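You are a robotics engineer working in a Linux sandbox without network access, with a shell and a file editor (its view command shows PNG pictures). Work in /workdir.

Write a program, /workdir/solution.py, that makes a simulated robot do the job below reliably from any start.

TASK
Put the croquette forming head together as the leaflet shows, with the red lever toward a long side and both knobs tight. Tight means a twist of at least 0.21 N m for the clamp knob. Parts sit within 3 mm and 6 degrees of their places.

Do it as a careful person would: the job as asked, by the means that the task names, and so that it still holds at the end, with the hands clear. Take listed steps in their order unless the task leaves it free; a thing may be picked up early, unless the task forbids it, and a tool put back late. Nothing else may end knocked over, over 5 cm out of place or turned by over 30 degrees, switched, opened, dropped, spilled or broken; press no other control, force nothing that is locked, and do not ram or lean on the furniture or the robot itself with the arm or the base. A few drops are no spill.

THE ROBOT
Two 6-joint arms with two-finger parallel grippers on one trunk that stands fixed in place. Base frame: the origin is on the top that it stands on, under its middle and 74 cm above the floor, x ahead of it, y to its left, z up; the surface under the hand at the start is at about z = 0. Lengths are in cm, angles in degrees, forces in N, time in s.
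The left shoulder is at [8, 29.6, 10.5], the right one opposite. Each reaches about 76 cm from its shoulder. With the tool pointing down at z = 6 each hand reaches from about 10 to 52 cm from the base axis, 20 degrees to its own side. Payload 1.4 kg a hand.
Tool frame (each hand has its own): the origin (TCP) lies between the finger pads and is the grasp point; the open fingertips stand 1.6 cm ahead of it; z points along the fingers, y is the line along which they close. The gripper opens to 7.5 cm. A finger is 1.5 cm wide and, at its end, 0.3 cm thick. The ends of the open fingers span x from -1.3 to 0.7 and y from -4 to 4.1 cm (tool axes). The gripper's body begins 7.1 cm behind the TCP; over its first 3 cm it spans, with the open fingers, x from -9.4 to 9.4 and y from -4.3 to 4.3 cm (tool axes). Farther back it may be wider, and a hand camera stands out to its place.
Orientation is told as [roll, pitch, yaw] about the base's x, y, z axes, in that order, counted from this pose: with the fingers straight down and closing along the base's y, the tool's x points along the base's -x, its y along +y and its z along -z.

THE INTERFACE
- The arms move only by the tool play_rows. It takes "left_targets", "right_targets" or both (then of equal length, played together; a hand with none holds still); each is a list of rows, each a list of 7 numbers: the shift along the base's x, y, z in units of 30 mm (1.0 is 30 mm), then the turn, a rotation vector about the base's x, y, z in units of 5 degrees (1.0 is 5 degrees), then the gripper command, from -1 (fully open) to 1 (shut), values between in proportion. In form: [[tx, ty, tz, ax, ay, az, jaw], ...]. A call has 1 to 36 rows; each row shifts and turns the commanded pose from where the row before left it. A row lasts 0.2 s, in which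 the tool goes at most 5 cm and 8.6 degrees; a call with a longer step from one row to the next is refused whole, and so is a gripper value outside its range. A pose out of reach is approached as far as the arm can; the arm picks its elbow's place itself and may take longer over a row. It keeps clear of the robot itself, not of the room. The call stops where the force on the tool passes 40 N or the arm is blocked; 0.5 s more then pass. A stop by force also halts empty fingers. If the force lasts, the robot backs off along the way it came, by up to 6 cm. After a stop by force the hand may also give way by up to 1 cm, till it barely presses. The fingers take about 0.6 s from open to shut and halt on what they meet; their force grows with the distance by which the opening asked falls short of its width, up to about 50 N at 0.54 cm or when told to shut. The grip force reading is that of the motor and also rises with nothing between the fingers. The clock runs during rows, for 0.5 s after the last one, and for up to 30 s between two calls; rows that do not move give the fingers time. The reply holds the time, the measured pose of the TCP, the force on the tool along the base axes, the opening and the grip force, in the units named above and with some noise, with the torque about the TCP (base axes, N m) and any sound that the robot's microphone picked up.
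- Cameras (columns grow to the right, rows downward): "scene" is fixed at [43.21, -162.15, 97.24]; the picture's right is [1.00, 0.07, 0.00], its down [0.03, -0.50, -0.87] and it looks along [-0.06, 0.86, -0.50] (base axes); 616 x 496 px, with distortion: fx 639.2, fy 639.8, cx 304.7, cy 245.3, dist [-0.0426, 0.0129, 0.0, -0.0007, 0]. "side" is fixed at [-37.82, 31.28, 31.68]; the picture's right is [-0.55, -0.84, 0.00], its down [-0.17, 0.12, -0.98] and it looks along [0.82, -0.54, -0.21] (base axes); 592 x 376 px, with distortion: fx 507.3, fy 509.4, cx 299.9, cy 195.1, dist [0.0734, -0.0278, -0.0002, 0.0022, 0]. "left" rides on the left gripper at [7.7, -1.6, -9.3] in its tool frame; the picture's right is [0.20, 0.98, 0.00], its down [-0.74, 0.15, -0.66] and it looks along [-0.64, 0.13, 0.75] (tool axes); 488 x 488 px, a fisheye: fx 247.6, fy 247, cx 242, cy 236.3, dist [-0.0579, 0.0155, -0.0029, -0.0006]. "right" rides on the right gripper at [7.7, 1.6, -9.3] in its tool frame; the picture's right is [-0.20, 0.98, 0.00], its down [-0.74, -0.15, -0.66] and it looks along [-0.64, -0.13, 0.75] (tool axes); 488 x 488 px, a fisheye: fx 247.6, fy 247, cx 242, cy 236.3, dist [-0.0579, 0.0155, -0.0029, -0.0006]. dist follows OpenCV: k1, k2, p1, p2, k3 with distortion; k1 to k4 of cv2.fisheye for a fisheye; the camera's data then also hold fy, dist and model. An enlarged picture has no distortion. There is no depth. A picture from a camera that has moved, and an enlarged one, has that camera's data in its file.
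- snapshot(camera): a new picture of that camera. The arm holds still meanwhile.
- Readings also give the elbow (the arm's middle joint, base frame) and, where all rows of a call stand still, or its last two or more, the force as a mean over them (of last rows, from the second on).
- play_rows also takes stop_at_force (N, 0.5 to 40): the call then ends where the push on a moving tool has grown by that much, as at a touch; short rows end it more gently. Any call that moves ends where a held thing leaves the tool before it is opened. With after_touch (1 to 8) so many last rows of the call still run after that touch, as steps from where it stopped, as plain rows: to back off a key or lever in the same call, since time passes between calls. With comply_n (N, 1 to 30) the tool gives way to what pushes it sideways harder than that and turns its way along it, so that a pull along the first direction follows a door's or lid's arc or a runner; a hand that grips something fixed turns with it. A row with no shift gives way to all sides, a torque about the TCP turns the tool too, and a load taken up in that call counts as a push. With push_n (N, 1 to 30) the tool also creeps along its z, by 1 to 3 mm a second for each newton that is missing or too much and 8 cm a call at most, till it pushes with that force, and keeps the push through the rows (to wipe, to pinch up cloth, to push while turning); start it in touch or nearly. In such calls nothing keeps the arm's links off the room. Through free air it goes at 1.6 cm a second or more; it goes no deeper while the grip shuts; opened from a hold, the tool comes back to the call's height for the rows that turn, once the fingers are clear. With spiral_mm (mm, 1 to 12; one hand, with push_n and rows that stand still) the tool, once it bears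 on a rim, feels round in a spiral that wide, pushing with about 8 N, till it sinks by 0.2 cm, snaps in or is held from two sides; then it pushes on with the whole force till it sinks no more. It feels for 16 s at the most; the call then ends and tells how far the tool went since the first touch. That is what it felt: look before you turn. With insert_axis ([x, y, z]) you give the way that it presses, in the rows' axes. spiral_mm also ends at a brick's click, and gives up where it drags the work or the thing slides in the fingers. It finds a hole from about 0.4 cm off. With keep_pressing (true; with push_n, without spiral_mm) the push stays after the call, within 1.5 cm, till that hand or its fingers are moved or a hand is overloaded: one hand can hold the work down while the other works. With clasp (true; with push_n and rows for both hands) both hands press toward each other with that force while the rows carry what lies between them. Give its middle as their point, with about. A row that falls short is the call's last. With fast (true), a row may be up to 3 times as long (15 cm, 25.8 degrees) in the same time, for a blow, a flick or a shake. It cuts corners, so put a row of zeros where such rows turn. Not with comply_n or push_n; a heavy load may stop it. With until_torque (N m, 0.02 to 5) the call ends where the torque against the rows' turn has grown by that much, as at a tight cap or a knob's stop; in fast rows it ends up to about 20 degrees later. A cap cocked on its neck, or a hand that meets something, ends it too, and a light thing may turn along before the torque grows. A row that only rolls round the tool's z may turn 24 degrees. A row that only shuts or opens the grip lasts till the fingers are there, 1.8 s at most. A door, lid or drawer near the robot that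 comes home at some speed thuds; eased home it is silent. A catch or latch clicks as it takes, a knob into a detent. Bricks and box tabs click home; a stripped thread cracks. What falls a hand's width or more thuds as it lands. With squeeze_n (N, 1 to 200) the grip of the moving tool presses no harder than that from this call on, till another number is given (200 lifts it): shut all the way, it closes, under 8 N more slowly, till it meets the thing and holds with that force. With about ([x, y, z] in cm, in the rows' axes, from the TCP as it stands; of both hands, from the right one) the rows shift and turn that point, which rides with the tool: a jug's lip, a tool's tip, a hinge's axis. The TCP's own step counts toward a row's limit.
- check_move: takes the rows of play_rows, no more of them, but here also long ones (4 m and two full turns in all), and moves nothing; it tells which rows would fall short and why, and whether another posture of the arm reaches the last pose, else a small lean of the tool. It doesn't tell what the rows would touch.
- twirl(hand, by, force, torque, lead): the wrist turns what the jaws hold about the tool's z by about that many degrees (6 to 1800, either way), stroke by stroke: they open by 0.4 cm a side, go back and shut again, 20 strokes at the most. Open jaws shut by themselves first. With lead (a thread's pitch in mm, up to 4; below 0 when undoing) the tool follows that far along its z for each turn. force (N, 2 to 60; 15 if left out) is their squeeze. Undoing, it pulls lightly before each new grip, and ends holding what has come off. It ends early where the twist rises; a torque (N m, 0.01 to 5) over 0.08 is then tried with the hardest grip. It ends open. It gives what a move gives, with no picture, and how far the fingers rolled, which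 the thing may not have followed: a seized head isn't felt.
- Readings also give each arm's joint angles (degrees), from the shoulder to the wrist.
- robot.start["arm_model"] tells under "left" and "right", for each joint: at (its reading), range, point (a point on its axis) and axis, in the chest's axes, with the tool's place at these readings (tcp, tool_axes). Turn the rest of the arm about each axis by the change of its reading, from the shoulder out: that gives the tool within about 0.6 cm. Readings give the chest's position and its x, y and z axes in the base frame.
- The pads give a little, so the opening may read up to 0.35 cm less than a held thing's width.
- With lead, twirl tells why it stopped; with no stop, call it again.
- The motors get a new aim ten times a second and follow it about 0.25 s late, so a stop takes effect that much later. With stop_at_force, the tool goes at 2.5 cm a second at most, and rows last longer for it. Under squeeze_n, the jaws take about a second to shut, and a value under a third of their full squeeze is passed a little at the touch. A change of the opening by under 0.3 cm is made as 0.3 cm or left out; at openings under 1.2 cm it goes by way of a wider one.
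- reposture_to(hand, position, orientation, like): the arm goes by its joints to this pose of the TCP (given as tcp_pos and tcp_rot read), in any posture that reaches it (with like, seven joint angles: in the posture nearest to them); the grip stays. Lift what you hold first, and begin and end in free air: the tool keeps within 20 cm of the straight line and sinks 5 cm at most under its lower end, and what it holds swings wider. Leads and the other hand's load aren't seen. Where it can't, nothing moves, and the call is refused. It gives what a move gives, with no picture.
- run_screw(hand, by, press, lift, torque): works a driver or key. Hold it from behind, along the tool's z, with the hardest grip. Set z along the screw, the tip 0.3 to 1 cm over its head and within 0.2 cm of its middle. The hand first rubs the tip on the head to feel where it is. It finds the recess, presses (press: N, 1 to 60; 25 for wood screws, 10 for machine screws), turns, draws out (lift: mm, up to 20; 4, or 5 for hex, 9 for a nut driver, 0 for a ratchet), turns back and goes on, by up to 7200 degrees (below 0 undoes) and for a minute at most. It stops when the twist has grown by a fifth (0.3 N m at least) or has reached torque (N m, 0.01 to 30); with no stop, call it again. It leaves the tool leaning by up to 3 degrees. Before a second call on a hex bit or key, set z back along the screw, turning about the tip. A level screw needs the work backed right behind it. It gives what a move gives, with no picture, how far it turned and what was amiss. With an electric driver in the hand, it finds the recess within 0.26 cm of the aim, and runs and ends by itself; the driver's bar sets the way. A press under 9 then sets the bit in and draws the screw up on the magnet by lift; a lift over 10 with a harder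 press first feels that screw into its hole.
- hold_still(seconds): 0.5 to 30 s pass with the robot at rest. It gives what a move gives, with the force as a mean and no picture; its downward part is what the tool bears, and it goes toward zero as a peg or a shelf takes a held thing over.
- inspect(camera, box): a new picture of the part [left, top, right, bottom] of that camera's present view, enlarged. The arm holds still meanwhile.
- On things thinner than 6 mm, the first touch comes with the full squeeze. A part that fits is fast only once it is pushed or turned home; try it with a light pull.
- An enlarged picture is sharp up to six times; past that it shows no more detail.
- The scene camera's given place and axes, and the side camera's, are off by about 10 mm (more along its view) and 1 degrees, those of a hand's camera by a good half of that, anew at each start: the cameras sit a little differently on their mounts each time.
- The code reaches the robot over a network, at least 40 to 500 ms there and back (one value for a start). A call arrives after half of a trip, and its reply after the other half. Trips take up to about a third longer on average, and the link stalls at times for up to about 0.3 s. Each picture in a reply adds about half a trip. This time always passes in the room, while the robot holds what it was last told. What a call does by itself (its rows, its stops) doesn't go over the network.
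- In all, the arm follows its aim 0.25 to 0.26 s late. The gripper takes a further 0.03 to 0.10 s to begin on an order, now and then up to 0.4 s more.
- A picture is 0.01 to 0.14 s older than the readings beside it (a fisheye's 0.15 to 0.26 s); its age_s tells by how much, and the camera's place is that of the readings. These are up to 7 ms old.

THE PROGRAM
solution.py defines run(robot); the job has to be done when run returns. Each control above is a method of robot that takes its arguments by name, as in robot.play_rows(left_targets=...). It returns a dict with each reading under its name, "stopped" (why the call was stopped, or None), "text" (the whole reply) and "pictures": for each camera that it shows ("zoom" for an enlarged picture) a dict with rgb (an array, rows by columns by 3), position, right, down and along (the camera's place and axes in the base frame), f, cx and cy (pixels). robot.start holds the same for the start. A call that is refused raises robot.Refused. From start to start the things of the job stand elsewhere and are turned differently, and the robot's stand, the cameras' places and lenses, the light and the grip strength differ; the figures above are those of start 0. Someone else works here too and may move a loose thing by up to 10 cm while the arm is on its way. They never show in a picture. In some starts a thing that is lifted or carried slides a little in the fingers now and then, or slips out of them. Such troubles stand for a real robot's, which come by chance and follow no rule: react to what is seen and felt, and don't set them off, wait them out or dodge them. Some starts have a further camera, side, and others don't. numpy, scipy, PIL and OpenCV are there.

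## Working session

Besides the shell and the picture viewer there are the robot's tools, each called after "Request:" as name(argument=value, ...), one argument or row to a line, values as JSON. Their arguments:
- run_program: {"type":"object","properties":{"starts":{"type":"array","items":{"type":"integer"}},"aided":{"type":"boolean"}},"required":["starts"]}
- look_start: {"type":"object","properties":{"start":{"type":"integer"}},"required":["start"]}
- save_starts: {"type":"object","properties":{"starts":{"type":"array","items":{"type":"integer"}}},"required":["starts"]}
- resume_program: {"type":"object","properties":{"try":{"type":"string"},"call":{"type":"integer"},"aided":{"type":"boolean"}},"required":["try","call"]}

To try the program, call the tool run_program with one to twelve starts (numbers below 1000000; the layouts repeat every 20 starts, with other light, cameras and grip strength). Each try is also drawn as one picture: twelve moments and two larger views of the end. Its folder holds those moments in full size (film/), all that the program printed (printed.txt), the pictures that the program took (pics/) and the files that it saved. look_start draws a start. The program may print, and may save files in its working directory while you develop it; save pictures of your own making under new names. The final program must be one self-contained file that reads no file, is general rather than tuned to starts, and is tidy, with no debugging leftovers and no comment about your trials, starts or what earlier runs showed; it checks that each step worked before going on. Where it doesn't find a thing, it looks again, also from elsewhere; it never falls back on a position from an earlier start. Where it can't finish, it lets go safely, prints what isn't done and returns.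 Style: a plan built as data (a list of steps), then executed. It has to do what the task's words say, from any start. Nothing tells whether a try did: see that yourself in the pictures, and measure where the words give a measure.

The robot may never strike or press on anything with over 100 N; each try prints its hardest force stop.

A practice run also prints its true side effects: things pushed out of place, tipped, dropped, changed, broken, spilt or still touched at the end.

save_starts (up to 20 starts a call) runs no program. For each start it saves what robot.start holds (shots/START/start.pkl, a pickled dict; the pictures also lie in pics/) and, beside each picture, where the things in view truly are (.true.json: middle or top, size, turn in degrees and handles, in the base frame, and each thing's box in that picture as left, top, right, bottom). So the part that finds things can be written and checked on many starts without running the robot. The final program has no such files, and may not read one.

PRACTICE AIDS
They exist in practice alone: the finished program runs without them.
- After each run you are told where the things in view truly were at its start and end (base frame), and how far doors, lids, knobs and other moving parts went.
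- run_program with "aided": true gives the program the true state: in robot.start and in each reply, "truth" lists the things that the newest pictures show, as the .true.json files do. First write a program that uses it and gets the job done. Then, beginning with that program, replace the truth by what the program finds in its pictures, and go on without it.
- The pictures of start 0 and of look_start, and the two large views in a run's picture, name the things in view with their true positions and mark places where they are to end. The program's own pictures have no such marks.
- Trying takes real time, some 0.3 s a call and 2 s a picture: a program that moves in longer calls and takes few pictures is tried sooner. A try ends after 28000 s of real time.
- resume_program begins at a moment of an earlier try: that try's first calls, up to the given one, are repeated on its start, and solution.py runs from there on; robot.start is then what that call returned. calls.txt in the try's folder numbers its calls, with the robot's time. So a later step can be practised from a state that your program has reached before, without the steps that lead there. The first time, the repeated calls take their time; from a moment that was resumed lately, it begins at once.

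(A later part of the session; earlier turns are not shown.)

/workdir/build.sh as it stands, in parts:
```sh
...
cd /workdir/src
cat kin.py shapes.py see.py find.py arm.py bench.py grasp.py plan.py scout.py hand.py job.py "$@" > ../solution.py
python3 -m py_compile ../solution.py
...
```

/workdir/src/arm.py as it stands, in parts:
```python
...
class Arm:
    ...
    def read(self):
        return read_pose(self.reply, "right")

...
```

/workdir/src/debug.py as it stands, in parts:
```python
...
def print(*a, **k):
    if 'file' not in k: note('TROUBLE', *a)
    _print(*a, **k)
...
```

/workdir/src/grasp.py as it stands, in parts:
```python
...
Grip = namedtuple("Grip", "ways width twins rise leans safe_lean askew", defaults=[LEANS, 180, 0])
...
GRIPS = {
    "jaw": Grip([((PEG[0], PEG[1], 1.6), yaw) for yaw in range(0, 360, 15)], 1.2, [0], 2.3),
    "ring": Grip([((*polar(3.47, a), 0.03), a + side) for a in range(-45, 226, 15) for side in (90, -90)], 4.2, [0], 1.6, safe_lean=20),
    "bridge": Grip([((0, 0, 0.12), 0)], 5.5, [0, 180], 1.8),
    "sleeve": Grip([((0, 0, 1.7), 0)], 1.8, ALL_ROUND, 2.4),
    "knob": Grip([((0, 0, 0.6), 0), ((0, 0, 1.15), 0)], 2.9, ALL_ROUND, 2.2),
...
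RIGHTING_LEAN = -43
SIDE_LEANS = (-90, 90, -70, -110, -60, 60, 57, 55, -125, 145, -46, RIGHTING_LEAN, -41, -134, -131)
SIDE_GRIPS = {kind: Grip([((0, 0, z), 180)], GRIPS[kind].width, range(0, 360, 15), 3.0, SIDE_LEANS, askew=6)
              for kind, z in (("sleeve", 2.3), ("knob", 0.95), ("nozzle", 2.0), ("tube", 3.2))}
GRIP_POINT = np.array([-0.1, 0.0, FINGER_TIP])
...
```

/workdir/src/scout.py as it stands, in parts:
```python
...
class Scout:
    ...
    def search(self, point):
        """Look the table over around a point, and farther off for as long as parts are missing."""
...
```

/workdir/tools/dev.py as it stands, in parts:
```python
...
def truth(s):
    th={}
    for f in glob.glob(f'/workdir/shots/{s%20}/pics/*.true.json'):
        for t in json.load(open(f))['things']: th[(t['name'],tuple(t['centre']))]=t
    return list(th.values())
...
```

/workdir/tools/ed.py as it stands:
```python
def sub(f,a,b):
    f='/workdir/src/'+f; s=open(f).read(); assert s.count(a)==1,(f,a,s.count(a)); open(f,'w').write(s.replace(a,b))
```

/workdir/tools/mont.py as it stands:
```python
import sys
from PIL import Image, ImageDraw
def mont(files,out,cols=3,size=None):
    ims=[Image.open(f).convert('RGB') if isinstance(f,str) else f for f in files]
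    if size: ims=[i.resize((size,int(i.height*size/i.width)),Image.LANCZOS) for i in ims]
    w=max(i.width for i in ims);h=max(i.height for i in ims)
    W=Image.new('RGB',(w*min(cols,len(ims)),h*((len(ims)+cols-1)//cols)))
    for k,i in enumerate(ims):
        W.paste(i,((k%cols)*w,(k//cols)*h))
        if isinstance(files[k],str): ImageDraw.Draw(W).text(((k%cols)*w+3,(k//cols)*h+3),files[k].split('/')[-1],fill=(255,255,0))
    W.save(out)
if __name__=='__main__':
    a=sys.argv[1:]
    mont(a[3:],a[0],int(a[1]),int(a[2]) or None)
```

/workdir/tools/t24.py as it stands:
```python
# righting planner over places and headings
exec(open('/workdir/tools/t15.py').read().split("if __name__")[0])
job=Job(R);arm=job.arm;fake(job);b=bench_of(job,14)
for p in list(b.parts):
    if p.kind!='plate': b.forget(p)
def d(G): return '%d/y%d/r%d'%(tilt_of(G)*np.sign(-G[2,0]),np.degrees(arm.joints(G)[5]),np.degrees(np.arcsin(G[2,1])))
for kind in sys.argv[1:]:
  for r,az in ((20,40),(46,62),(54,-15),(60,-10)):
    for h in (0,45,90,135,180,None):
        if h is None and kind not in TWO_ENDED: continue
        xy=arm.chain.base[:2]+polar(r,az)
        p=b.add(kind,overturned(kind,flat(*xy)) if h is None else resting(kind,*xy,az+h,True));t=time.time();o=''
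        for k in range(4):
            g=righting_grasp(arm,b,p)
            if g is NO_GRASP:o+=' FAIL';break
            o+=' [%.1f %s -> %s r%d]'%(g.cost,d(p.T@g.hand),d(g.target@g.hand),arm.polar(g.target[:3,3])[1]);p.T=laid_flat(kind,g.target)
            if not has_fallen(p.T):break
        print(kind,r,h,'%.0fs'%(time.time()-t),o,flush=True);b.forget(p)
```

```bash
cd /workdir && python3 - <<'EOF'
exec(open('/workdir/tools/ed.py').read())
sub('grasp.py','''SIDE_LEANS = (-90, 90, -70, -110, -60, 60, 57, 55, -125, 145, -46, RIGHTING_LEAN, -41, -134, -131)''','''SIDE_LEANS = (-90, 90, -70, 110, -60, 60, 57, 55, 125, 135, -46, RIGHTING_LEAN, -41, -131)''')
sub('grasp.py','''SIDE_GRIPS = {kind: Grip([((0, 0, z), 180)], GRIPS''','''SIDE_GRIPS = {kind: Grip([((0, 0, z), 180) for z in heights], GRIPS''')
sub('grasp.py','''for kind, z in (("sleeve", 2.3), ("knob", 0.95), ("nozzle", 2.0), ("tube", 3.2))}''','''for kind, heights in (("sleeve", [2.0]), ("knob", [0.95, 0.35]), ("nozzle", [1.8]), ("tube", [3.2]))}''')
EOF
timeout 550 python3 tools/t24.py knob tube > /tmp/o1 2>&1 & timeout 550 python3 tools/t24.py nozzle sleeve > /tmp/o2 2>&1; wait; cat /tmp/o1 /tmp/o2 | grep -v " 135 \| 180 " | cut -c1-140
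```

```text
knob 20 0 11s  [0.8 0/y0/r0 -> -6/y96/r0 r28] [1.6 -34/y77/r0 -> 49/y0/r0 r33]
knob 20 45 6s  [1.5 -34/y-22/r0 -> 49/y0/r0 r33]
knob 20 90 6s  [1.3 -34/y-48/r0 -> 49/y0/r0 r33]
knob 20 None 10s  [2.3 49/y-77/r0 -> -35/y-42/r0 r28] [2.4 46/y-93/r0 -> -37/y46/r0 r28]
knob 46 0 14s  [2.0 19/y0/r0 -> 14/y110/r0 r28] [1.6 -34/y77/r0 -> 49/y0/r0 r33]
knob 46 45 14s  [1.7 0/y-41/r0 -> -6/y97/r0 r28] [1.6 -34/y77/r0 -> 49/y0/r0 r33]
knob 46 90 6s  [2.3 -34/y-69/r0 -> 49/y0/r0 r33]
knob 46 None 9s  [1.8 49/y1/r0 -> -35/y-42/r0 r28] [2.4 46/y-93/r0 -> -37/y46/r0 r28]
knob 54 0 15s  [2.1 19/y0/r0 -> 14/y111/r0 r40] [1.8 -34/y88/r0 -> 49/y0/r0 r33]
knob 54 45 14s  [3.0 24/y-44/r-15 -> 13/y110/r0 r28] [1.6 -34/y77/r0 -> 49/y0/r0 r33]
knob 54 90 9s  [5.0 48/y107/r15 -> -37/y46/r0 r28]
knob 54 None 11s  [1.8 49/y0/r0 -> -35/y-42/r0 r28] [2.4 46/y-93/r0 -> -37/y46/r0 r28]
knob 60 0 22s  [1.1 35/y0/r0 -> 29/y0/r0 r33] [0.8 0/y0/r0 -> -6/y96/r0 r28] [1.6 -34/y77/r0 -> 49/y0/r0 r33]
knob 60 45 23s  [1.5 45/y-42/r0 -> 39/y0/r0 r33] [0.8 0/y0/r0 -> -6/y96/r0 r28] [1.6 -34/y77/r0 -> 49/y0/r0 r33]
knob 60 90 2s  FAIL
knob 60 None 12s  [1.8 49/y3/r0 -> -35/y-42/r0 r28] [2.4 46/y-93/r0 -> -37/y46/r0 r28]
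tube 20 0 2s  [1.0 -22/y0/r0 -> 54/y0/r0 r33]
tube 20 45 2s  [1.0 -22/y-26/r0 -> 54/y0/r0 r33]
tube 20 90 3s  [1.2 -22/y-56/r0 -> 54/y0/r0 r33]
tube 46 0 7s  [1.0 7/y0/r0 -> 1/y99/r0 r28] [1.5 -22/y83/r0 -> 54/y0/r0 r33]
tube 46 45 7s  [1.2 7/y-41/r0 -> 1/y99/r0 r28] [1.5 -22/y83/r0 -> 54/y0/r0 r33]
tube 46 90 3s  [1.9 -22/y-73/r0 -> 54/y0/r0 r33]
tube 54 0 6s  [2.3 27/y0/r0 -> 21/y112/r0 r40] [1.7 -22/y91/r0 -> 54/y0/r0 r33]
tube 54 45 6s  [2.5 27/y-44/r0 -> 21/y112/r0 r40] [1.7 -22/y91/r0 -> 54/y0/r0 r33]
tube 54 90 4s  [3.3 -26/y-73/r-14 -> 54/y0/r0 r33]
tube 60 0 11s  [1.1 42/y0/r0 -> 36/y0/r0 r31] [0.9 7/y0/r0 -> 1/y99/r0 r28] [1.5 -22/y83/r0 -> 54/y0/r0 r33]
tube 60 45 7s  [5.0 31/y-43/r-14 -> 21/y112/r0 r40] [1.7 -22/y91/r0 -> 54/y0/r0 r33]
tube 60 90 1s  FAIL
nozzle 20 0 5s  [0.8 0/y0/r0 -> -6/y96/r0 r28] [1.6 -32/y78/r0 -> 50/y0/r0 r33]
nozzle 20 45 3s  [1.4 -32/y-22/r0 -> 50/y0/r0 r33]
nozzle 20 90 3s  [1.2 -32/y-50/r0 -> 50/y0/r0 r33]
nozzle 20 None 5s  [2.4 49/y-77/r0 -> -35/y-43/r0 r28] [2.3 44/y-91/r0 -> -40/y-49/r0 r28]
nozzle 46 0 7s  [2.0 19/y0/r0 -> 14/y109/r0 r28] [1.6 -32/y78/r0 -> 50/y0/r0 r33]
nozzle 46 45 8s  [1.8 15/y-37/r-15 -> -6/y96/r0 r28] [1.6 -32/y78/r0 -> 50/y0/r0 r33]
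nozzle 46 90 3s  [2.2 -32/y-70/r0 -> 50/y0/r0 r33]
nozzle 46 None 5s  [1.8 49/y1/r0 -> -35/y-43/r0 r28] [2.3 44/y-91/r0 -> -40/y-49/r0 r28]
nozzle 54 0 7s  [3.1 19/y0/r0 -> 14/y109/r0 r28] [1.6 -32/y78/r0 -> 50/y0/r0 r33]
nozzle 54 45 8s  [2.5 29/y-38/r-30 -> -5/y96/r0 r28] [1.6 -32/y78/r0 -> 50/y0/r0 r33]
nozzle 54 90 4s  [4.4 45/y105/r15 -> -40/y-49/r0 r28]
nozzle 54 None 5s  [1.8 49/y0/r0 -> -35/y-43/r0 r28] [2.3 44/y-91/r0 -> -40/y-49/r0 r28]
nozzle 60 0 11s  [1.1 35/y0/r0 -> 29/y0/r0 r32] [0.8 0/y0/r0 -> -6/y96/r0 r28] [1.6 -32/y78/r0 -> 50/y0/r0 r33]
nozzle 60 45 12s  [1.5 45/y-42/r0 -> 39/y0/r0 r32] [0.8 0/y0/r0 -> -6/y96/r0 r28] [1.6 -32/y78/r0 -> 50/y0/r0 r33]
nozzle 60 90 6s  [2.2 -30/y86/r30 -> 6/y0/r0 r29] [1.5 44/y0/r0 -> -40/y-49/r0 r28]
nozzle 60 None 5s  [1.8 49/y3/r0 -> -35/y-43/r0 r28] [2.3 44/y-91/r0 -> -40/y-49/r0 r28]
sleeve 20 0 5s  [0.8 0/y0/r0 -> -6/y95/r0 r28] [1.5 -29/y79/r0 -> 54/y0/r0 r33]
sleeve 20 45 2s  [1.0 -29/y-23/r0 -> 54/y0/r0 r33]
sleeve 20 90 3s  [1.1 -29/y-51/r0 -> 54/y0/r0 r33]
sleeve 46 0 7s  [2.0 19/y0/r0 -> 14/y109/r0 r28] [1.5 -29/y79/r0 -> 54/y0/r0 r33]
sleeve 46 45 8s  [1.7 15/y-37/r-15 -> -6/y95/r0 r28] [1.5 -29/y79/r0 -> 54/y0/r0 r33]
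sleeve 46 90 3s  [2.0 -29/y-71/r0 -> 54/y0/r0 r33]
sleeve 54 0 7s  [2.9 19/y0/r0 -> 14/y109/r0 r28] [1.5 -29/y79/r0 -> 54/y0/r0 r33]
sleeve 54 45 11s  [1.2 35/y-44/r0 -> 29/y0/r0 r32] [0.8 0/y0/r0 -> -6/y95/r0 r28] [1.5 -29/y79/r0 -> 54/y0/r0 r33]
sleeve 54 90 6s  [1.5 -14/y86/r15 -> 5/y0/r0 r35] [1.5 44/y0/r0 -> -40/y-49/r0 r28]
sleeve 60 0 11s  [1.1 35/y0/r0 -> 29/y0/r0 r32] [0.8 0/y0/r0 -> -6/y95/r0 r28] [1.5 -29/y79/r0 -> 54/y0/r0 r33]
sleeve 60 45 11s  [1.5 45/y-42/r0 -> 39/y0/r0 r32] [0.8 0/y0/r0 -> -6/y95/r0 r28] [1.5 -29/y79/r0 -> 54/y0/r0 r33]
sleeve 60 90 1s  FAIL
```

```bash
cd /workdir && python3 - <<'EOF'
import glob,re
import numpy as np
for f in sorted(glob.glob('runs/02[0256]_*/log.txt')):
    L=open(f).read().split('\n');kind=None;pk=0
    for i,l in enumerate(L):
        m=re.search(r'  pick (\w+)',l)
        if m: kind=m[1];pk=int(l.split()[0])
        m=re.search(r'hold vs plan \[(.*)\]',l)
        if m:
            d=np.array(m[1].split(),float)
            if np.abs(d[:3]).max()>0.5 or np.abs(d[3:5]).max()>5: print(f[5:17],l.split()[0],kind,'PICK',d)
        m=re.search(r'SLID\? \[(.*)\]',l)
        if m:
            d=np.array(m[1].split(),float)
            if np.abs(d[:3]).max()>0.25 or np.abs(d[3:5]).max()>3: print(f[5:17],l.split()[0],kind,'SLID',d,'|',L[i-1][10:45],'|',L[i+1][10:45])
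        if 'held thing left' in l and 'STOPPED' in l: print(f[5:17],l.split()[0],kind,'LEFT',l[-40:],l[18:40])
EOF
```

```text
022_start28/ 267 ring LEFT e is now the [60.22, -37.29, 5.72] w 0.0 stopped in row 5 (righ
022_start28/ 611 knob SLID [  0.64  -0.3    0.09  -6.74 -14.51  -0.  ] |    fit v199 knob share 0.20 n 212 [ |    fit v199 knob share 0.26 n 189 [
022_start28/ 615 knob SLID [ 0.04 -0.02  1.24 -1.69 -3.63 -0.  ] |    fit v200 knob share 0.19 n 208 [ |    fit v200 knob share 0.47 n 202 [
022_start37/ 263 sleeve LEFT is now the [37.98, -14.29, 12.69] w 0.57 stopped in row 9 (righ
022_start37/ 458 knob PICK [ 0.02 -0.01  0.6  -0.05 -0.66  0.05]
022_start43/ 203 jaw SLID [-0.21 -0.21 -0.02  6.05 14.94  5.67] |    fit v82 jaw share 0.29 n 232 [ 0 |    fit v82 jaw share 0.67 n 242 [ 0
022_start44/ 212 ring SLID [ 0.01  0.01 -0.68  2.84 -2.82  0.  ] |    fit v83 ring share 0.23 n 700 [  |    fit v83 ring share 0.78 n 700 [-
022_start44/ 212 ring PICK [ 0.13  0.1  -0.57  4.99  1.2   1.25]
022_start44/ 213 ring LEFT e is now the [57.97, -45.35, 9.73] w 0.0 stopped in row 4 (righ
025_start46/ 160 jaw SLID [ 0.16  0.05 -0.22  1.07 -3.85 -0.01] |    fit v63 jaw share 0.67 n 319 [-0 |    fit v63 jaw share 0.64 n 323 [-0
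025_start48/ 603 knob SLID [ 0.37 -0.1  -0.14  3.07  6.7   3.11] |    fit v176 knob share 0.29 n 218 [ |    fit v176 knob share 0.31 n 213 [
025_start48/ 607 knob SLID [ 0.37 -0.1  -0.14  3.07  6.7   3.11] |    fit v177 knob share 0.27 n 222 [ |    fit v177 knob share 0.22 n 217 [
025_start54/ 621 tube LEFT ose is now th [35.56, 6.08, 11.77] w 0.0 stopped in row 10 (rig
025_start59/ 577 nozzle SLID [ 0.03  0.01 -0.45 -0.    0.   -0.  ] |    fit v174 nozzle share 0.36 n 311 |    fit v174 nozzle share 0.75 n 327
025_start63/ 604 tube LEFT e is now the [14.87, -10.24, 9.41] w 0.0 stopped in row 4 (righ
025_start67/ 258 ring SLID [-0.13  0.49 -1.83 -7.73 -2.05  0.  ] |    fit v96 ring share 0.25 n 518 [  |    fit v96 ring share 0.72 n 544 [ 
025_start67/ 258 ring PICK [-0.29 -0.55 -1.37 -9.3  -2.12  2.83]
025_start67/ 260 ring SLID [ 0.02 -0.09 -0.69 -3.91 -0.84 -0.01] |    fit v97 ring share 0.36 n 548 [  |    fit v97 ring share 0.72 n 544 [ 
026_start12/ 465 knob SLID [-0.14 -0.08  0.34  0.    0.    0.  ] |    fit v162 knob share 0.48 n 158 [ |    fit v162 knob share 0.50 n 151 [
026_start16/ 391 bridge LEFT e is now the [34.78, -37.64, 5.49] w 0.0 stopped in row 5 (righ
026_start16/ 439 bridge LEFT e is now the [35.03, -37.66, 5.65] w 0.0 stopped in row 5 (righ
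```

```bash
cd /workdir && awk '/STEP 12 /,/STEP 13 /' runs/025_start48/log.txt | cut -c1-190 | head -60;  awk '/STEP 12 /,/STEP 13 /' runs/022_start28/log.txt | cut -c1-190 | head -42; python3 - <<'EOF'
exec(open('/workdir/tools/dev.py').read())
for t in truth(8): print(t['name'],t['centre'],round(np.hypot(t['centre'][0]-6,t['centre'][1]+29.6),1))
EOF
```

```text
 567 2033 STEP 12 second knob on its stud 
 567 2047   pick knob cost 4.6 az/r [ 8.04 69.08] q [ 8. 65. 42. 20. 96. 35.] lean 53
 570 2059    fit v166 knob share 0.61 n 224 [ 0.19  0.02  0.46  0.61 -0.43 -0.03]
 571 2061    settle [ 0.   -0.08  0.26 -0.32 -0.02  0.3 ] [-9.7 -1.5 -1.7] q [ 8. 60. 46. 21. 96. 35.] cmd-q [ 0.1 -0.2  1.  -0.8  0.2  0.7]
 572 2063    fit v167 knob share 0.59 n 225 [-0.   -0.37 -0.21 -0.57  0.18 -0.01]
 573 2066    settle [ 0.01 -0.06  0.05 -0.12  0.16  0.02] [4.9 0.9 0.9] q [ 8. 60. 46. 21. 96. 35.] cmd-q [ 0.1 -0.4  1.5 -1.2  0.2  0.7]
 574 2067    fit v168 knob share 0.59 n 227 [-0.01  0.07  0.11  0.05 -0.02  0.07]
 577 2071    lower [ 0.23  0.07  0.37  0.01 -0.98 -0.04] [8.3 0.6 2.2]
 580 2075   FORGET knob [ 74.58 -20.62   0.36]
 580 2075 TROUBLE second knob on its stud: the fingers missed the knob
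 580 2075 STEP 12 second knob on its stud AGAIN
 585 2087 REPLATE [ 0.09 -0.    0.    0.    0.    0.48]
 585 2087 SEARCH [ 72.53 -20.82   4.55]
 591 2098   part knob [ 74.24 -19.42] 0
 591 2098 SEARCHED []
 591 2112   pick knob cost 4.9 az/r [ 8.82 69.06] q [ 10.  66.  41.  22. 102.  39.] lean 53
 594 2124    fit v174 knob share 0.58 n 224 [-0.    0.23  0.37 -0.75 -0.05  0.04]
 595 2127    settle [ 0.    0.11  0.09  0.19 -0.15  0.16] [-2.9 -1.2 -0.5] q [ 10.  60.  45.  22. 102.  39.] cmd-q [ 0.  -0.1  1.  -0.7  0.4  0.6]
 596 2128    fit v175 knob share 0.52 n 227 [-0.04 -0.12  0.    0.06  0.07 -0.03]
 599 2132    lower [ 0.19  0.15  0.27  0.24 -0.8   0.07] [1.3 0.4 1. ]
 603 2143    fit v176 knob share 0.25 n 201 [-0.05 -0.01  0.05  0.35 -0.54 -4.21]
 603 2143    fit v176 knob share 0.29 n 218 [-0.03 -0.02  0.13 -0.39 -0.03  5.89]
 603 2143    fit v176 knob share 0.29 n 218 [-0.03 -0.02  0.13 -0.39 -0.03  5.89]
 603 2143   SLID? [ 0.37 -0.1  -0.14  3.07  6.7   3.11]
 603 2143    fit v176 knob share 0.31 n 213 [ 0.03 -0.09  0.08 -0.   -1.1   5.25]
 603 2143 TROUBLE second knob on its stud: the knob is not in the hand as it should be
 603 2143 STEP 12 second knob on its stud AGAIN
 605 2160   SETDOWN knob [ 32.31 -20.43]
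 607 2191    fit v177 knob share 0.27 n 222 [ 0.11  0.04 -0.2  -0.34 -0.69  1.51]
 607 2191   SLID? [ 0.37 -0.1  -0.14  3.07  6.7   3.11]
 607 2191    fit v177 knob share 0.22 n 217 [ 0.02  0.01  0.01 -0.14 -0.31  1.19]
 608 2197    settle [-0.05  0.08 -0.21 -0.17  0.36  0.07] [ 0.8 -0.4  0.9] q [ -0. -20. 158.  -3.  55.  -0.] cmd-q [-0.3 -0.1  0.7 -1.  -0.1  0.6]
 612 2204    touched [ 32.26 -20.77   3.02] [ 31.97 -20.99   2.81] [1.3 0.2 0.1]
 619 2217 REPLATE [ 0.05  0.11  0.    0.    0.   -0.17]
 619 2217 SEARCH [ 70.64 -19.51   4.9 ]
 625 2229 SEARCHED []
 625 2231   pick knob cost 0.4 az/r [20. 28.] q [ 20.   1. 126.  38.  88.   1.] lean 14
 628 2239    fit v183 knob share 0.65 n 196 [ 0.56  0.39  0.25 -0.79  0.78 -0.14]
 629 2243    settle [ 0.16  0.04  0.03  0.17 -0.45  0.22] [-0.1  0.2  0.4] q [ 22.   0. 121.  44.  90.   2.] cmd-q [ 0.  -0.2  0.7 -0.3  0.2  0.7]
 630 2244    fit v184 knob share 0.60 n 196 [ 0.04 -0.09 -0.03 -0.32  0.08  0.03]
 632 2247    lower [ 0.09  0.03  0.03  0.1  -0.18  0.01] [-0.2 -0.2 -0.2]
 636 2254    fit v185 knob share 0.67 n 146 [-0.06 -0.02  0.04 -0.49  0.76  1.57]
 636 2254    fit v185 knob share 0.66 n 146 [-0.06 -0.02  0.04 -0.46  0.76  1.47]
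 636 2254    fit v185 knob share 0.67 n 146 [-0.06 -0.02  0.04 -0.49  0.76  1.57]
 636 2254   picked w 2.89 hold vs plan [-0.06  0.05 -0.04  1.22  0.4  -1.39]
 638 2261    fit v186 knob share 0.73 n 147 [-0.01 -0.01  0.03 -0.28  0.04  0.9 ]
 638 2261    fit v186 plate share 0.55 n 700 [ 0.   -0.19  0.13 -0.18  0.12 -0.2 ]
 638 2261    fit v186 plate share 0.72 n 557 [-0.   -0.04 -0.02  0.07 -0.04  0.24]
 639 2267    settle [-0.03 -0.09 -0.18 -0.07  0.27 -0.08] [0.8 0.6 0.5] q [23. 29. 73. 63. 90.  0.] cmd-q [ 0.1 -0.5  0.9 -0.7  0.3  0.7]
 640 2269    fit v187 knob share 0.73 n 148 [ 0.01 -0.01 -0.01  0.05  0.04  0.01]
 640 2269    fit v187 plate share 0.54 n 700 [-0.13  0.11  0.16 -0.14  0.15 -0.24]
 640 2269    fit v187 plate share 0.71 n 519 [-0.   -0.05 -0.02  0.06 -0.06  0.31]
 640 2269   MISS 0.123 [-0.04  0.09 -0.2   0.16  0.24  0.  ]
 641 2276    settle [-0.    0.05 -0.25 -0.27  0.19 -0.15] [1.8 0.2 0.4] q [23. 29. 73. 63. 90.  0.] cmd-q [-0.1 -0.8  0.9 -0.6 -0.   0.4]
 642 2278    fit v188 knob share 0.74 n 148 [ 0.   -0.    0.   -0.06 -0.03  0.22]
 642 2278    fit v188 plate share 0.53 n 700 [ 0.04 -0.05  0.18 -0.14  0.14  0.15]
 642 2278    fit v188 plate share 0.70 n 512 [-0.   -0.05 -0.02  0.05 -0.05  0.29]
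 642 2278   MISS 0.015 [-0.01 -0.   -0.27  0.07  0.25  0.  ]
 642 2278   level [-0.01 -0.    0.83  0.06  0.25 -0.  ] [1.8 0.2 0.4]
 643 2285   level [-0.03 -0.13  0.04 -0.07  0.21 -0.13] [2.1 0.8 0.1]
 576 2096 STEP 12 second knob on its stud 
 576 2104   pick knob cost 3.5 az/r [ 7.98 69.15] q [  9.  66.  40.  22. 101.  39.] lean 53
 579 2121    fit v188 knob share 0.76 n 225 [ 0.19 -0.18  0.34 -0.13 -0.47  0.03]
 580 2124    settle [ 0.01  0.08  0.08 -0.08 -0.1   0.05] [ 0.9 -0.7  0.3]
 581 2127    fit v189 knob share 0.73 n 229 [-0.08 -0.1   0.02  0.28 -0.04  0.01]
 584 2132    lower [ 0.18  0.1   0.08 -0.28 -0.76 -0.11] [7.2 0.9 1.7]
 587 2137   FORGET knob [ 74.59 -20.69   0.37]
 587 2137 TROUBLE second knob on its stud: the fingers missed the knob
 587 2137 STEP 12 second knob on its stud AGAIN
 591 2152 REPLATE [ 0.02  0.05  0.    0.    0.   -0.15]
 591 2152 SEARCH [ 73.01 -20.57   4.83]
 597 2182   part knob [ 74.83 -17.53] 0
 597 2182 SEARCHED []
 597 2190   pick knob cost 6.2 az/r [10.28 69.95] q [ 12.  72.  29.  28. 103.  40.] lean 53
 599 2211    fit v195 knob share 0.73 n 229 [ 0.09  0.17  0.39  0.01 -0.45  0.03]
 600 2219    settle [ 0.06  0.05  0.25 -0.26 -0.3   0.05] [-2.5 -1.2 -0.3]
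 601 2223    fit v196 knob share 0.70 n 229 [-0.08 -0.12 -0.05 -0.04  0.02  0.02]
 602 2230    settle [ 0.03 -0.08  0.25 -0.12 -0.14 -0.14] [-2.8  0.1 -0.5]
 603 2232    fit v197 knob share 0.73 n 228 [ 0.03  0.02 -0.01 -0.03 -0.1   0.05]
 604 2238    settle [-0.02  0.02  0.15  0.13 -0.14 -0.08] [-2.1 -0.7  0.4]
 605 2241    fit v198 knob share 0.70 n 231 [-0.02 -0.07  0.02 -0.03  0.18  0.02]
 607 2247    lower [ 0.13  0.06  0.05  0.13 -0.44 -0.13] [3.  0.8 1.7]
 611 2262    fit v199 knob share 0.20 n 212 [-0.02  0.02  0.07 -0.05 -0.21 -0.09]
 611 2262   SLID? [  0.64  -0.3    0.09  -6.74 -14.51  -0.  ]
 611 2262    fit v199 knob share 0.26 n 189 [-0.14 -0.02  0.29  0.59 -0.01 -3.82]
 611 2262 TROUBLE second knob on its stud: the knob is not in the hand as it should be
 611 2262 STEP 12 second knob on its stud AGAIN
 613 2269   SETDOWN knob [ 39.92 -27.64]
 615 2290    fit v200 knob share 0.19 n 208 [-0.    0.02 -0.02 -0.06  0.53 -0.02]
 615 2290   SLID? [ 0.04 -0.02  1.24 -1.69 -3.63 -0.  ]
 615 2290    fit v200 knob share 0.47 n 202 [-0.28  0.05  0.3   0.14  1.6  -2.9 ]
 616 2304    settle [ 0.46  0.02  0.63  0.35 -1.47  0.4 ] [-4.  -0.4  6.3]
 619 2314    touched [ 39.86 -27.66   2.89] [ 39.07 -27.77   2.34] [-0.8  0.9  3.5]
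 625 2336 REPLATE [-0.08  0.02  0.    0.    0.   -0.06]
 625 2336 SEARCH [ 70.7  -17.53   5.26]
 631 2362 SEARCHED []
 631 2363   pick knob cost 0.3 az/r [ 4. 34.] q [  4.  21. 103.  49.  88.  -0.] lean 7
 633 2373    fit v206 knob share 0.73 n 196 [ 0.25 -0.41  0.12 -1.01 -0.43  0.02]
 634 2379    settle [-0.16 -0.06 -0.68 -0.47  0.93 -0.09] [-0.8 -0.3  0.7]
 635 2382    fit v207 knob share 0.71 n 196 [ 0.05 -0.09 -0.08 -0.52 -0.18 -0.07]
 636 2388    settle [-0.22 -0.05 -0.27 -0.14  0.54  0.07] [0.2 0.  0.1]
 637 2391    fit v208 knob share 0.70 n 196 [ 0.02 -0.02  0.03 -0.19  0.26 -0.04]
forming head plate [50.6, -18.7, 3.6] 45.9
iris jaw [17.2, -24.8, 1.5] 12.2
iris jaw [34.8, -9.6, 1.5] 35.1
iris jaw [25.0, -15.6, 1.5] 23.6
iris jaw [29.5, 13.4, 1.5] 49.0
iris jaw [44.5, -0.1, 1.5] 48.5
iris jaw [35.8, 4.0, 1.5] 44.9
drive ring [62.6, -31.8, 1.7] 56.6
bridge plate [39.9, -29.1, 0.5] 33.9
dough nozzle [51.1, -41.0, 1.7] 46.5
filling tube [20.7, -6.3, 2.2] 27.5
spacer sleeve [38.3, -47.2, 1.6] 36.8
spacer sleeve [51.2, -48.6, 1.6] 49.0
clamp knob [38.4, -39.1, 0.9] 33.8
clamp knob [74.1, -19.7, 0.9] 68.8
forming head leaflet [58.6, 10.2, 13.3] 66.0
```

```bash
cd /workdir; ls; cat build.sh; cat src/cfg.py; wc -l src/*.py; ls runs | tail -30
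```

```text
__pycache__
build.sh
pics
runs
shots
solution.py
src
st25_1.pkl
start0
tools
#!/bin/bash
cd /workdir/src
cat kin.py shapes.py see.py find.py arm.py bench.py grasp.py plan.py scout.py hand.py job.py "$@" > ../solution.py
python3 -m py_compile ../solution.py
python3 /workdir/tools/names.py
SKIP = (11, 13)
DROP_KINDS = ['jaw', 'ring', 'sleeve', 'bridge', 'knob', 'nozzle', 'tube']; DROP_COUNT = 4; DROP_UPTO = 0.45
   322 src/arm.py
   142 src/bench.py
     2 src/cfg.py
   110 src/debug.py
    29 src/drop.py
    23 src/exp1.py
    13 src/exp10.py
    18 src/exp2.py
    13 src/exp3.py
    33 src/exp4.py
    15 src/exp5.py
     9 src/exp6.py
    23 src/exp7.py
    36 src/exp8.py
    22 src/exp9.py
    30 src/exp_common.py
   182 src/find.py
   168 src/grasp.py
   161 src/hand.py
   298 src/job.py
   399 src/job_old.py
   151 src/kin.py
   125 src/kin_old.py
    10 src/log.py
    19 src/main_dev.py
    27 src/plan.py
   108 src/scout.py
   177 src/see.py
   285 src/shapes.py
  2950 total
022_start44
022_start45
022_start47
023_start47
024_start45
024_start47
025_start46
025_start48
025_start52
025_start53
025_start54
025_start55
025_start56
025_start57
025_start58
025_start59
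025_start63
025_start67
026_start0
026_start1
026_start10
026_start11
026_start12
026_start14
026_start16
026_start2
026_start3
026_start4
026_start5
026_start9
```

```bash
cd /workdir; cat src/job.py
```

```text
# ---------------------------------------------------------------- fitting parts

HOVER = 0.4
PROBES = [(0, 0, 0)] * 2 + [(*polar(r, a), 0) for r, turns in ((0.08, (0, 180, 90, 270)), (0.15, (45, 225, 135, 315))) for a in turns]
MATING = {"jaw": [PIN, (*JAW_TIP, 0)], "ring": [(3.1, 0, 0), (-3.1, 0, 0)], "bridge": [(STUD_X, 0, 0), (-STUD_X, 0, 0)]}
SLACK = {"jaw": 1.0, "ring": 1.6, "bridge": 1.0, "sleeve": 1.2, "knob": 0.8, "nozzle": 0.7, "tube": 1.0}


def misalignment(kind, miss):
    """How far the part's holes and edges are off sideways, measured against the play that they have."""
    points = np.array(MATING.get(kind, [(0, 0, 0)]), float)
    return np.hypot(*(miss[:3] + np.cross(miss[3:], points))[:, :2].T).max() / SLACK[kind]


def look_at_seat(arm, bench, part):
    plate = bench.plate.points()
    near = np.linalg.norm(plate[:, :2] - part.middle()[:2], axis=1) < 8.5
    return arm.look_at(np.vstack([part.points(), plate[near]]))


class Fitter:
    """Carries out the Fitting steps."""

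    def __init__(self, hand):
        self.hand, self.arm, self.bench = hand, hand.arm, hand.bench

    def fetch(self, step, wary):
        """Take up a part for the step, by way of a nearer spot if need be; gives its seat."""
        arm, bench = self.arm, self.bench
        parts = [p for p in bench.loose(step.kind) if p.points()[:, 2].min() > 1.0] or bench.loose(step.kind)
        if not parts:
            raise Trouble(f"no {step.kind} was found")
        for _ in range(5):
            grasp, direct = choose_grasp(arm, bench, parts, [bench.plate.T @ seat for seat in step.seats], step.depth + 1.2)
            if grasp is NO_GRASP:
                break
            self.hand.pick(grasp, wary)
            if direct:
                return inv(bench.plate.T) @ grasp.target
            self.hand.set_down(grasp.target)
        for part in parts:
            bench.forget(part)
        bench.bad_grasps.clear()
        raise Trouble(f"the hand cannot get at the {step.kind}")

    def line_up(self, step, seat):
        """Bring the held part to rest just over the seat; gives the seat's pose as last seen."""
        arm, hand, part, lift = self.arm, self.hand, self.hand.part, pose(p=(step.depth + HOVER) * UP)
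        target = self.bench.plate.T @ seat
        for look in range(7):
            if look:
                arm.settle(target @ lift @ inv(hand.hold), 0.6)
            part.T = arm.tool() @ hand.hold
            view = look_at_seat(arm, self.bench, part)
            hand.sight_held(view)
            target = self.bench.sight_guides(view, step.onto) @ seat
            if arm.margin(target @ inv(hand.hold)) < 0 or self.bench.relief(part).clearance(
                    apply(target @ inv(hand.hold), hand_points(round(arm.opening(), 1))), 0.0) < -0.5:
                raise Trouble(f"the {part.kind} has slid too far in the fingers")
            miss = gap(target @ lift, part.T)
            if part.kind not in PERIODS:
                target, miss[5] = target @ flat(0, 0, np.degrees(miss[5])), 0
            if look and misalignment(part.kind, miss) < 0.07 + 0.01 * look and abs(miss[2]) < 0.3:
                break
        return target

    def level(self, target):
        """How high the held part is over the target."""
        return gap(target, self.arm.tool() @ self.hand.hold)[2]

    def enter(self, step, seat):
        """Get the held part started on its guides, trying a little to each side if it lands on them."""
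        arm = self.arm
        over = max(step.depth + HOVER, STUD_TOP - seat[2, 3]) + 1.0
        self.hand.carry(raised(self.bench.plate.T @ seat, over) @ inv(self.hand.hold))
        for aside in PROBES:
            target = self.line_up(step, seat @ pose(p=np.add(step.bias, aside)))
            above, wanted = arm.goal(), step.depth - (0.95 if step.kind == "jaw" else 0.7)
            arm.move(raised(above, wanted - self.level(target), target[:3, 2]), 0.4)
            if self.level(target) < wanted + 0.35:
                return target
            arm.move(raised(above, 0.8))
        raise Trouble(f"the {step.kind} does not go on")

    def insert(self, target):
        """Take the part down to its seat, shaking it loose where it catches; tells whether it got there."""
        arm, level, catches = self.arm, self.level(target), 0
        bottom = raised(arm.goal(), -level, target[:3, 2])
        while catches < 4:
            wanted = max(level - 2.0, -0.25 - 0.15 * catches)
            arm.move(raised(bottom, wanted, target[:3, 2]), 0.4)
            level = self.level(target)
            if level > wanted + 0.5:
                catches += 1
                arm.play_joints(arm.shake(raised(bottom, max(wanted, level - 0.9), target[:3, 2])))
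                level = self.level(target)
            if level < 0.25 + 0.07 * catches:
                return True
        return False

    def draw_off(self, step, target):
        """Take a part that has jammed back off its guides."""
        self.arm.move(raised(self.arm.tool(), step.depth + HOVER + 1.0 - self.level(target), target[:3, 2]), 0.4)
        self.hand.sight_held(self.hand.look_at_held())

    def check_seat(self, step, part, seat):
        """See where the part has ended up; it counts as fitted only if that is its seat."""
        bench, spread, swing = self.bench, [0.2, 0.2, 0.3, 0.04, 0.04, 0.05], 0.06 * (part.kind in PERIODS)
        part.T = bench.plate.T @ seat
        view = look_at_seat(self.arm, bench, part)
        bodies, middle = about_middle(part.kind, bench.sight_assembly(view) @ seat)
        fit = seek(view, bodies, middle, spread, bench.bodies(part), 0.3, swing)
        if fit.share < 0.55:
            fits = [seek(view, bodies, raised(middle, level), spread, bench.bodies(part), 1.0, 4 * swing)
                    for level in np.arange(0, step.depth + 0.3, 0.35)]
            fit = max([fit] + [f for f in fits if f.share > fit.share + 0.08], key=lambda f: f.share)
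        shift, sight_line = fit.X[:3, 3] - middle[:3, 3], unit(middle[:3, 3] - view.T[:3, 3])
        shift -= 0.5 * (shift @ sight_line) * sight_line
        if fit.share < 0.4:
            bench.forget(part)
            raise Trouble(f"the {part.kind} is not at its place")
        if np.linalg.norm(shift) > 0.28 or np.linalg.norm(gap(middle, fit.X)[3:]) > np.radians(5):
            part.T = fit.X @ bodies[0][1]
            raise Trouble(f"the {part.kind} does not sit right")
        part.seat = seat

    def fit(self, step, wary):
        seat = self.fetch(step, wary)
        part = self.hand.part
        for last_try in (False, False, True):
            target = self.enter(step, seat)
            if self.insert(target) or last_try:
                break
            self.draw_off(step, target)
        self.hand.let_go()
        self.check_seat(step, part, seat)
        return part


# ---------------------------------------------------------------- screwing the knobs down

# Torques (N m) beyond what the hand feels when it turns a free knob.
SNUG, TIGHT, TIGHT_ENOUGH = 0.11, 0.39, 0.28
RUNNING_SQUEEZE, FULL_SQUEEZE = 20, 200
MOST_TURNS = 10


class Screwer:
    """Carries out the Screwing steps."""

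    def __init__(self, hand):
        self.hand, self.arm, self.bench = hand, hand.arm, hand.bench

    def sight_knob(self, knob, seat):
        """Look at a knob on its stud; gives its height above the seat."""
        bench = self.bench
        view = look_at_seat(self.arm, bench, knob)
        target = bench.sight_assembly(view, knob) @ seat
        expected = raised(target, knob.seat[2, 3] - seat[2, 3])
        fit = seek(view, [(knob.shape, np.eye(4))], expected, [0.05, 0.05, 0.3, 0.02, 0.02, 0.1], bench.bodies(knob), 0.1, 0)
        if fit.share < 0.4:
            bench.forget(knob)
            raise Trouble("the knob is not on its stud")
        height = gap(target, fit.X)[2]
        knob.seat, knob.T = raised(seat, max(height, 0)), fit.X
        return height

    def take(self, knob, seat, hand, squeeze):
        """Shut the fingers on the knob; gives the pose of its foot."""
        arm = self.arm
        for _ in range(3):
            arm.settle(pose(p=knob.T[:3, 3]) @ hand, 0.3)
            self.sight_knob(knob, seat)
            foot = pose(p=knob.T[:3, 3])
            if np.linalg.norm(gap(foot @ hand, arm.tool())[:3] * [1, 0.6, 0.6]) < 0.22:
                break
        arm.grip(0.0, squeeze_n=squeeze)
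        if not self.hand.has(GRIPS["knob"]):
            raise Trouble("the fingers missed the knob")
        return foot

    def run_down(self, foot, stroke):
        """Turn the knob through one stroke; gives the torque at its end, or infinity if that rose on the way."""
        try:
            self.arm.play(paced([self.arm.goal()] + [foot @ hand for hand in stroke[1:]], 3.0), until_torque=0.12)
        except Halted:
            return np.inf
        return self.arm.twist()

    def tighten(self, foot, stroke, idle):
        """Turn the knob a few degrees at a time; tells whether it took the full torque."""
        torques = [0.0] * 4
        for turned in range(3, STROKE_STEP * (len(stroke) - 1) + 1, 3):
            self.arm.play([foot @ flat(0, 0, -turned) @ stroke[0]] * 2)
            torques.append(self.arm.twist() - idle)
            if np.mean(torques[-2:]) > TIGHT:
                return True
        return np.mean(torques[-5:]) > TIGHT_ENOUGH

    def swing_to(self, foot, stroke, start):
        """Take the open fingers round the knob to that pose of the stroke."""
        arm = self.arm
        now = int(np.argmin([np.linalg.norm(gap(foot @ hand, arm.tool())[3:]) for hand in stroke]))
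        way = stroke[start:now][::-1] if start < now else stroke[min(now + 1, start):start + 1]
        arm.play(paced([arm.goal()] + [raised(foot @ hand, 0.3) for hand in way], 3.0))

    def screw(self, step):
        arm, rise = self.arm, GRIPS["knob"].rise
        knob = min((p for p in self.bench.fitted() if p.kind == "knob"), key=lambda p: np.linalg.norm(gap(p.seat, step.seat)[:3]))
        stroke = best_stroke(arm, self.bench, knob)
        middle, idling, snug = max(0, len(stroke) // 2 - 3), [], False
        self.hand.reach(raised(pose(p=knob.T[:3, 3]) @ stroke[0], rise), KNOB_OPENING)
        for _ in range(MOST_TURNS * 360 // (STROKE_STEP * (len(stroke) - 1))):
            idle, tight = np.median(idling or [0.05]), False
            try:
                if snug:
                    foot = self.take(knob, step.seat, stroke[middle], FULL_SQUEEZE)
                    snug, tight = False, self.tighten(foot, stroke[middle:middle + 7], idle)
                else:
                    foot = self.take(knob, step.seat, stroke[0], RUNNING_SQUEEZE)
                    idling.append(self.run_down(foot, stroke))
                    snug = idling[-1] > idle + SNUG
                    idling = [torque for torque in idling if torque < 0.3]
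            finally:
                arm.grip(KNOB_OPENING, squeeze_n=FULL_SQUEEZE)
            if tight:
                arm.lift(rise + 0.5)
                if self.sight_knob(knob, step.seat) > 0.5:
                    raise Trouble("the knob is stiff but not down")
                return knob
            self.swing_to(foot, stroke, middle if snug else 0)
        raise Trouble("the knob does not get tight")


# ---------------------------------------------------------------- working through the plan

ATTEMPTS = 7


class Job:
    def __init__(self, robot):
        self.arm = Arm(robot)
        self.bench = Bench(self.arm.chain.base)
        self.scout, self.hand = Scout(self.arm, self.bench), Hand(self.arm, self.bench)
        self.fitter, self.screwer = Fitter(self.hand), Screwer(self.hand)
        self.done = {}

    def pending(self):
        """The steps that are not done, or whose part is no longer in place."""
        return [step for step in PLAN if self.done.get(step.name) not in self.bench.fitted()]

    def take_stock(self, step, troubled):
        """Make sure that the hand is empty and the map is good enough for the step."""
        where = self.arm.tool()[:3, 3]
        self.hand.free()
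        if not self.bench.parts:
            self.scout.survey()
        elif troubled:
            self.scout.find_plate_again()
            self.scout.search(where)
        if isinstance(step, Fitting) and not self.bench.loose(step.kind):
            self.scout.search(self.bench.plate.middle())

    def work(self):
        failures, troubled = Counter(), False
        while self.pending():
            step = self.pending()[0]
            try:
                self.take_stock(step, troubled)
                self.done[step.name] = self.fitter.fit(step, not troubled) if isinstance(step, Fitting) else self.screwer.screw(step)
                troubled = False
            except Trouble as trouble:
                print(f"{step.name}: {trouble}")
                failures[step.name] += 1
                troubled = True
                if failures[step.name] == ATTEMPTS:
                    return

    def withdraw(self):
        """End with the hand empty and away from the work."""
        for _ in range(3):
            with suppress(Trouble):
                self.hand.free()
                self.scout.go(self.arm.station(-20, 22, 16))
                return


def run(robot):
    park_left_arm(robot)
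    job = Job(robot)
    try:
        job.work()
    finally:
        job.withdraw()
    left = [step.name for step in job.pending()]
    print("Not done: " + "; ".join(left) if left else "The forming head is put together.")
```

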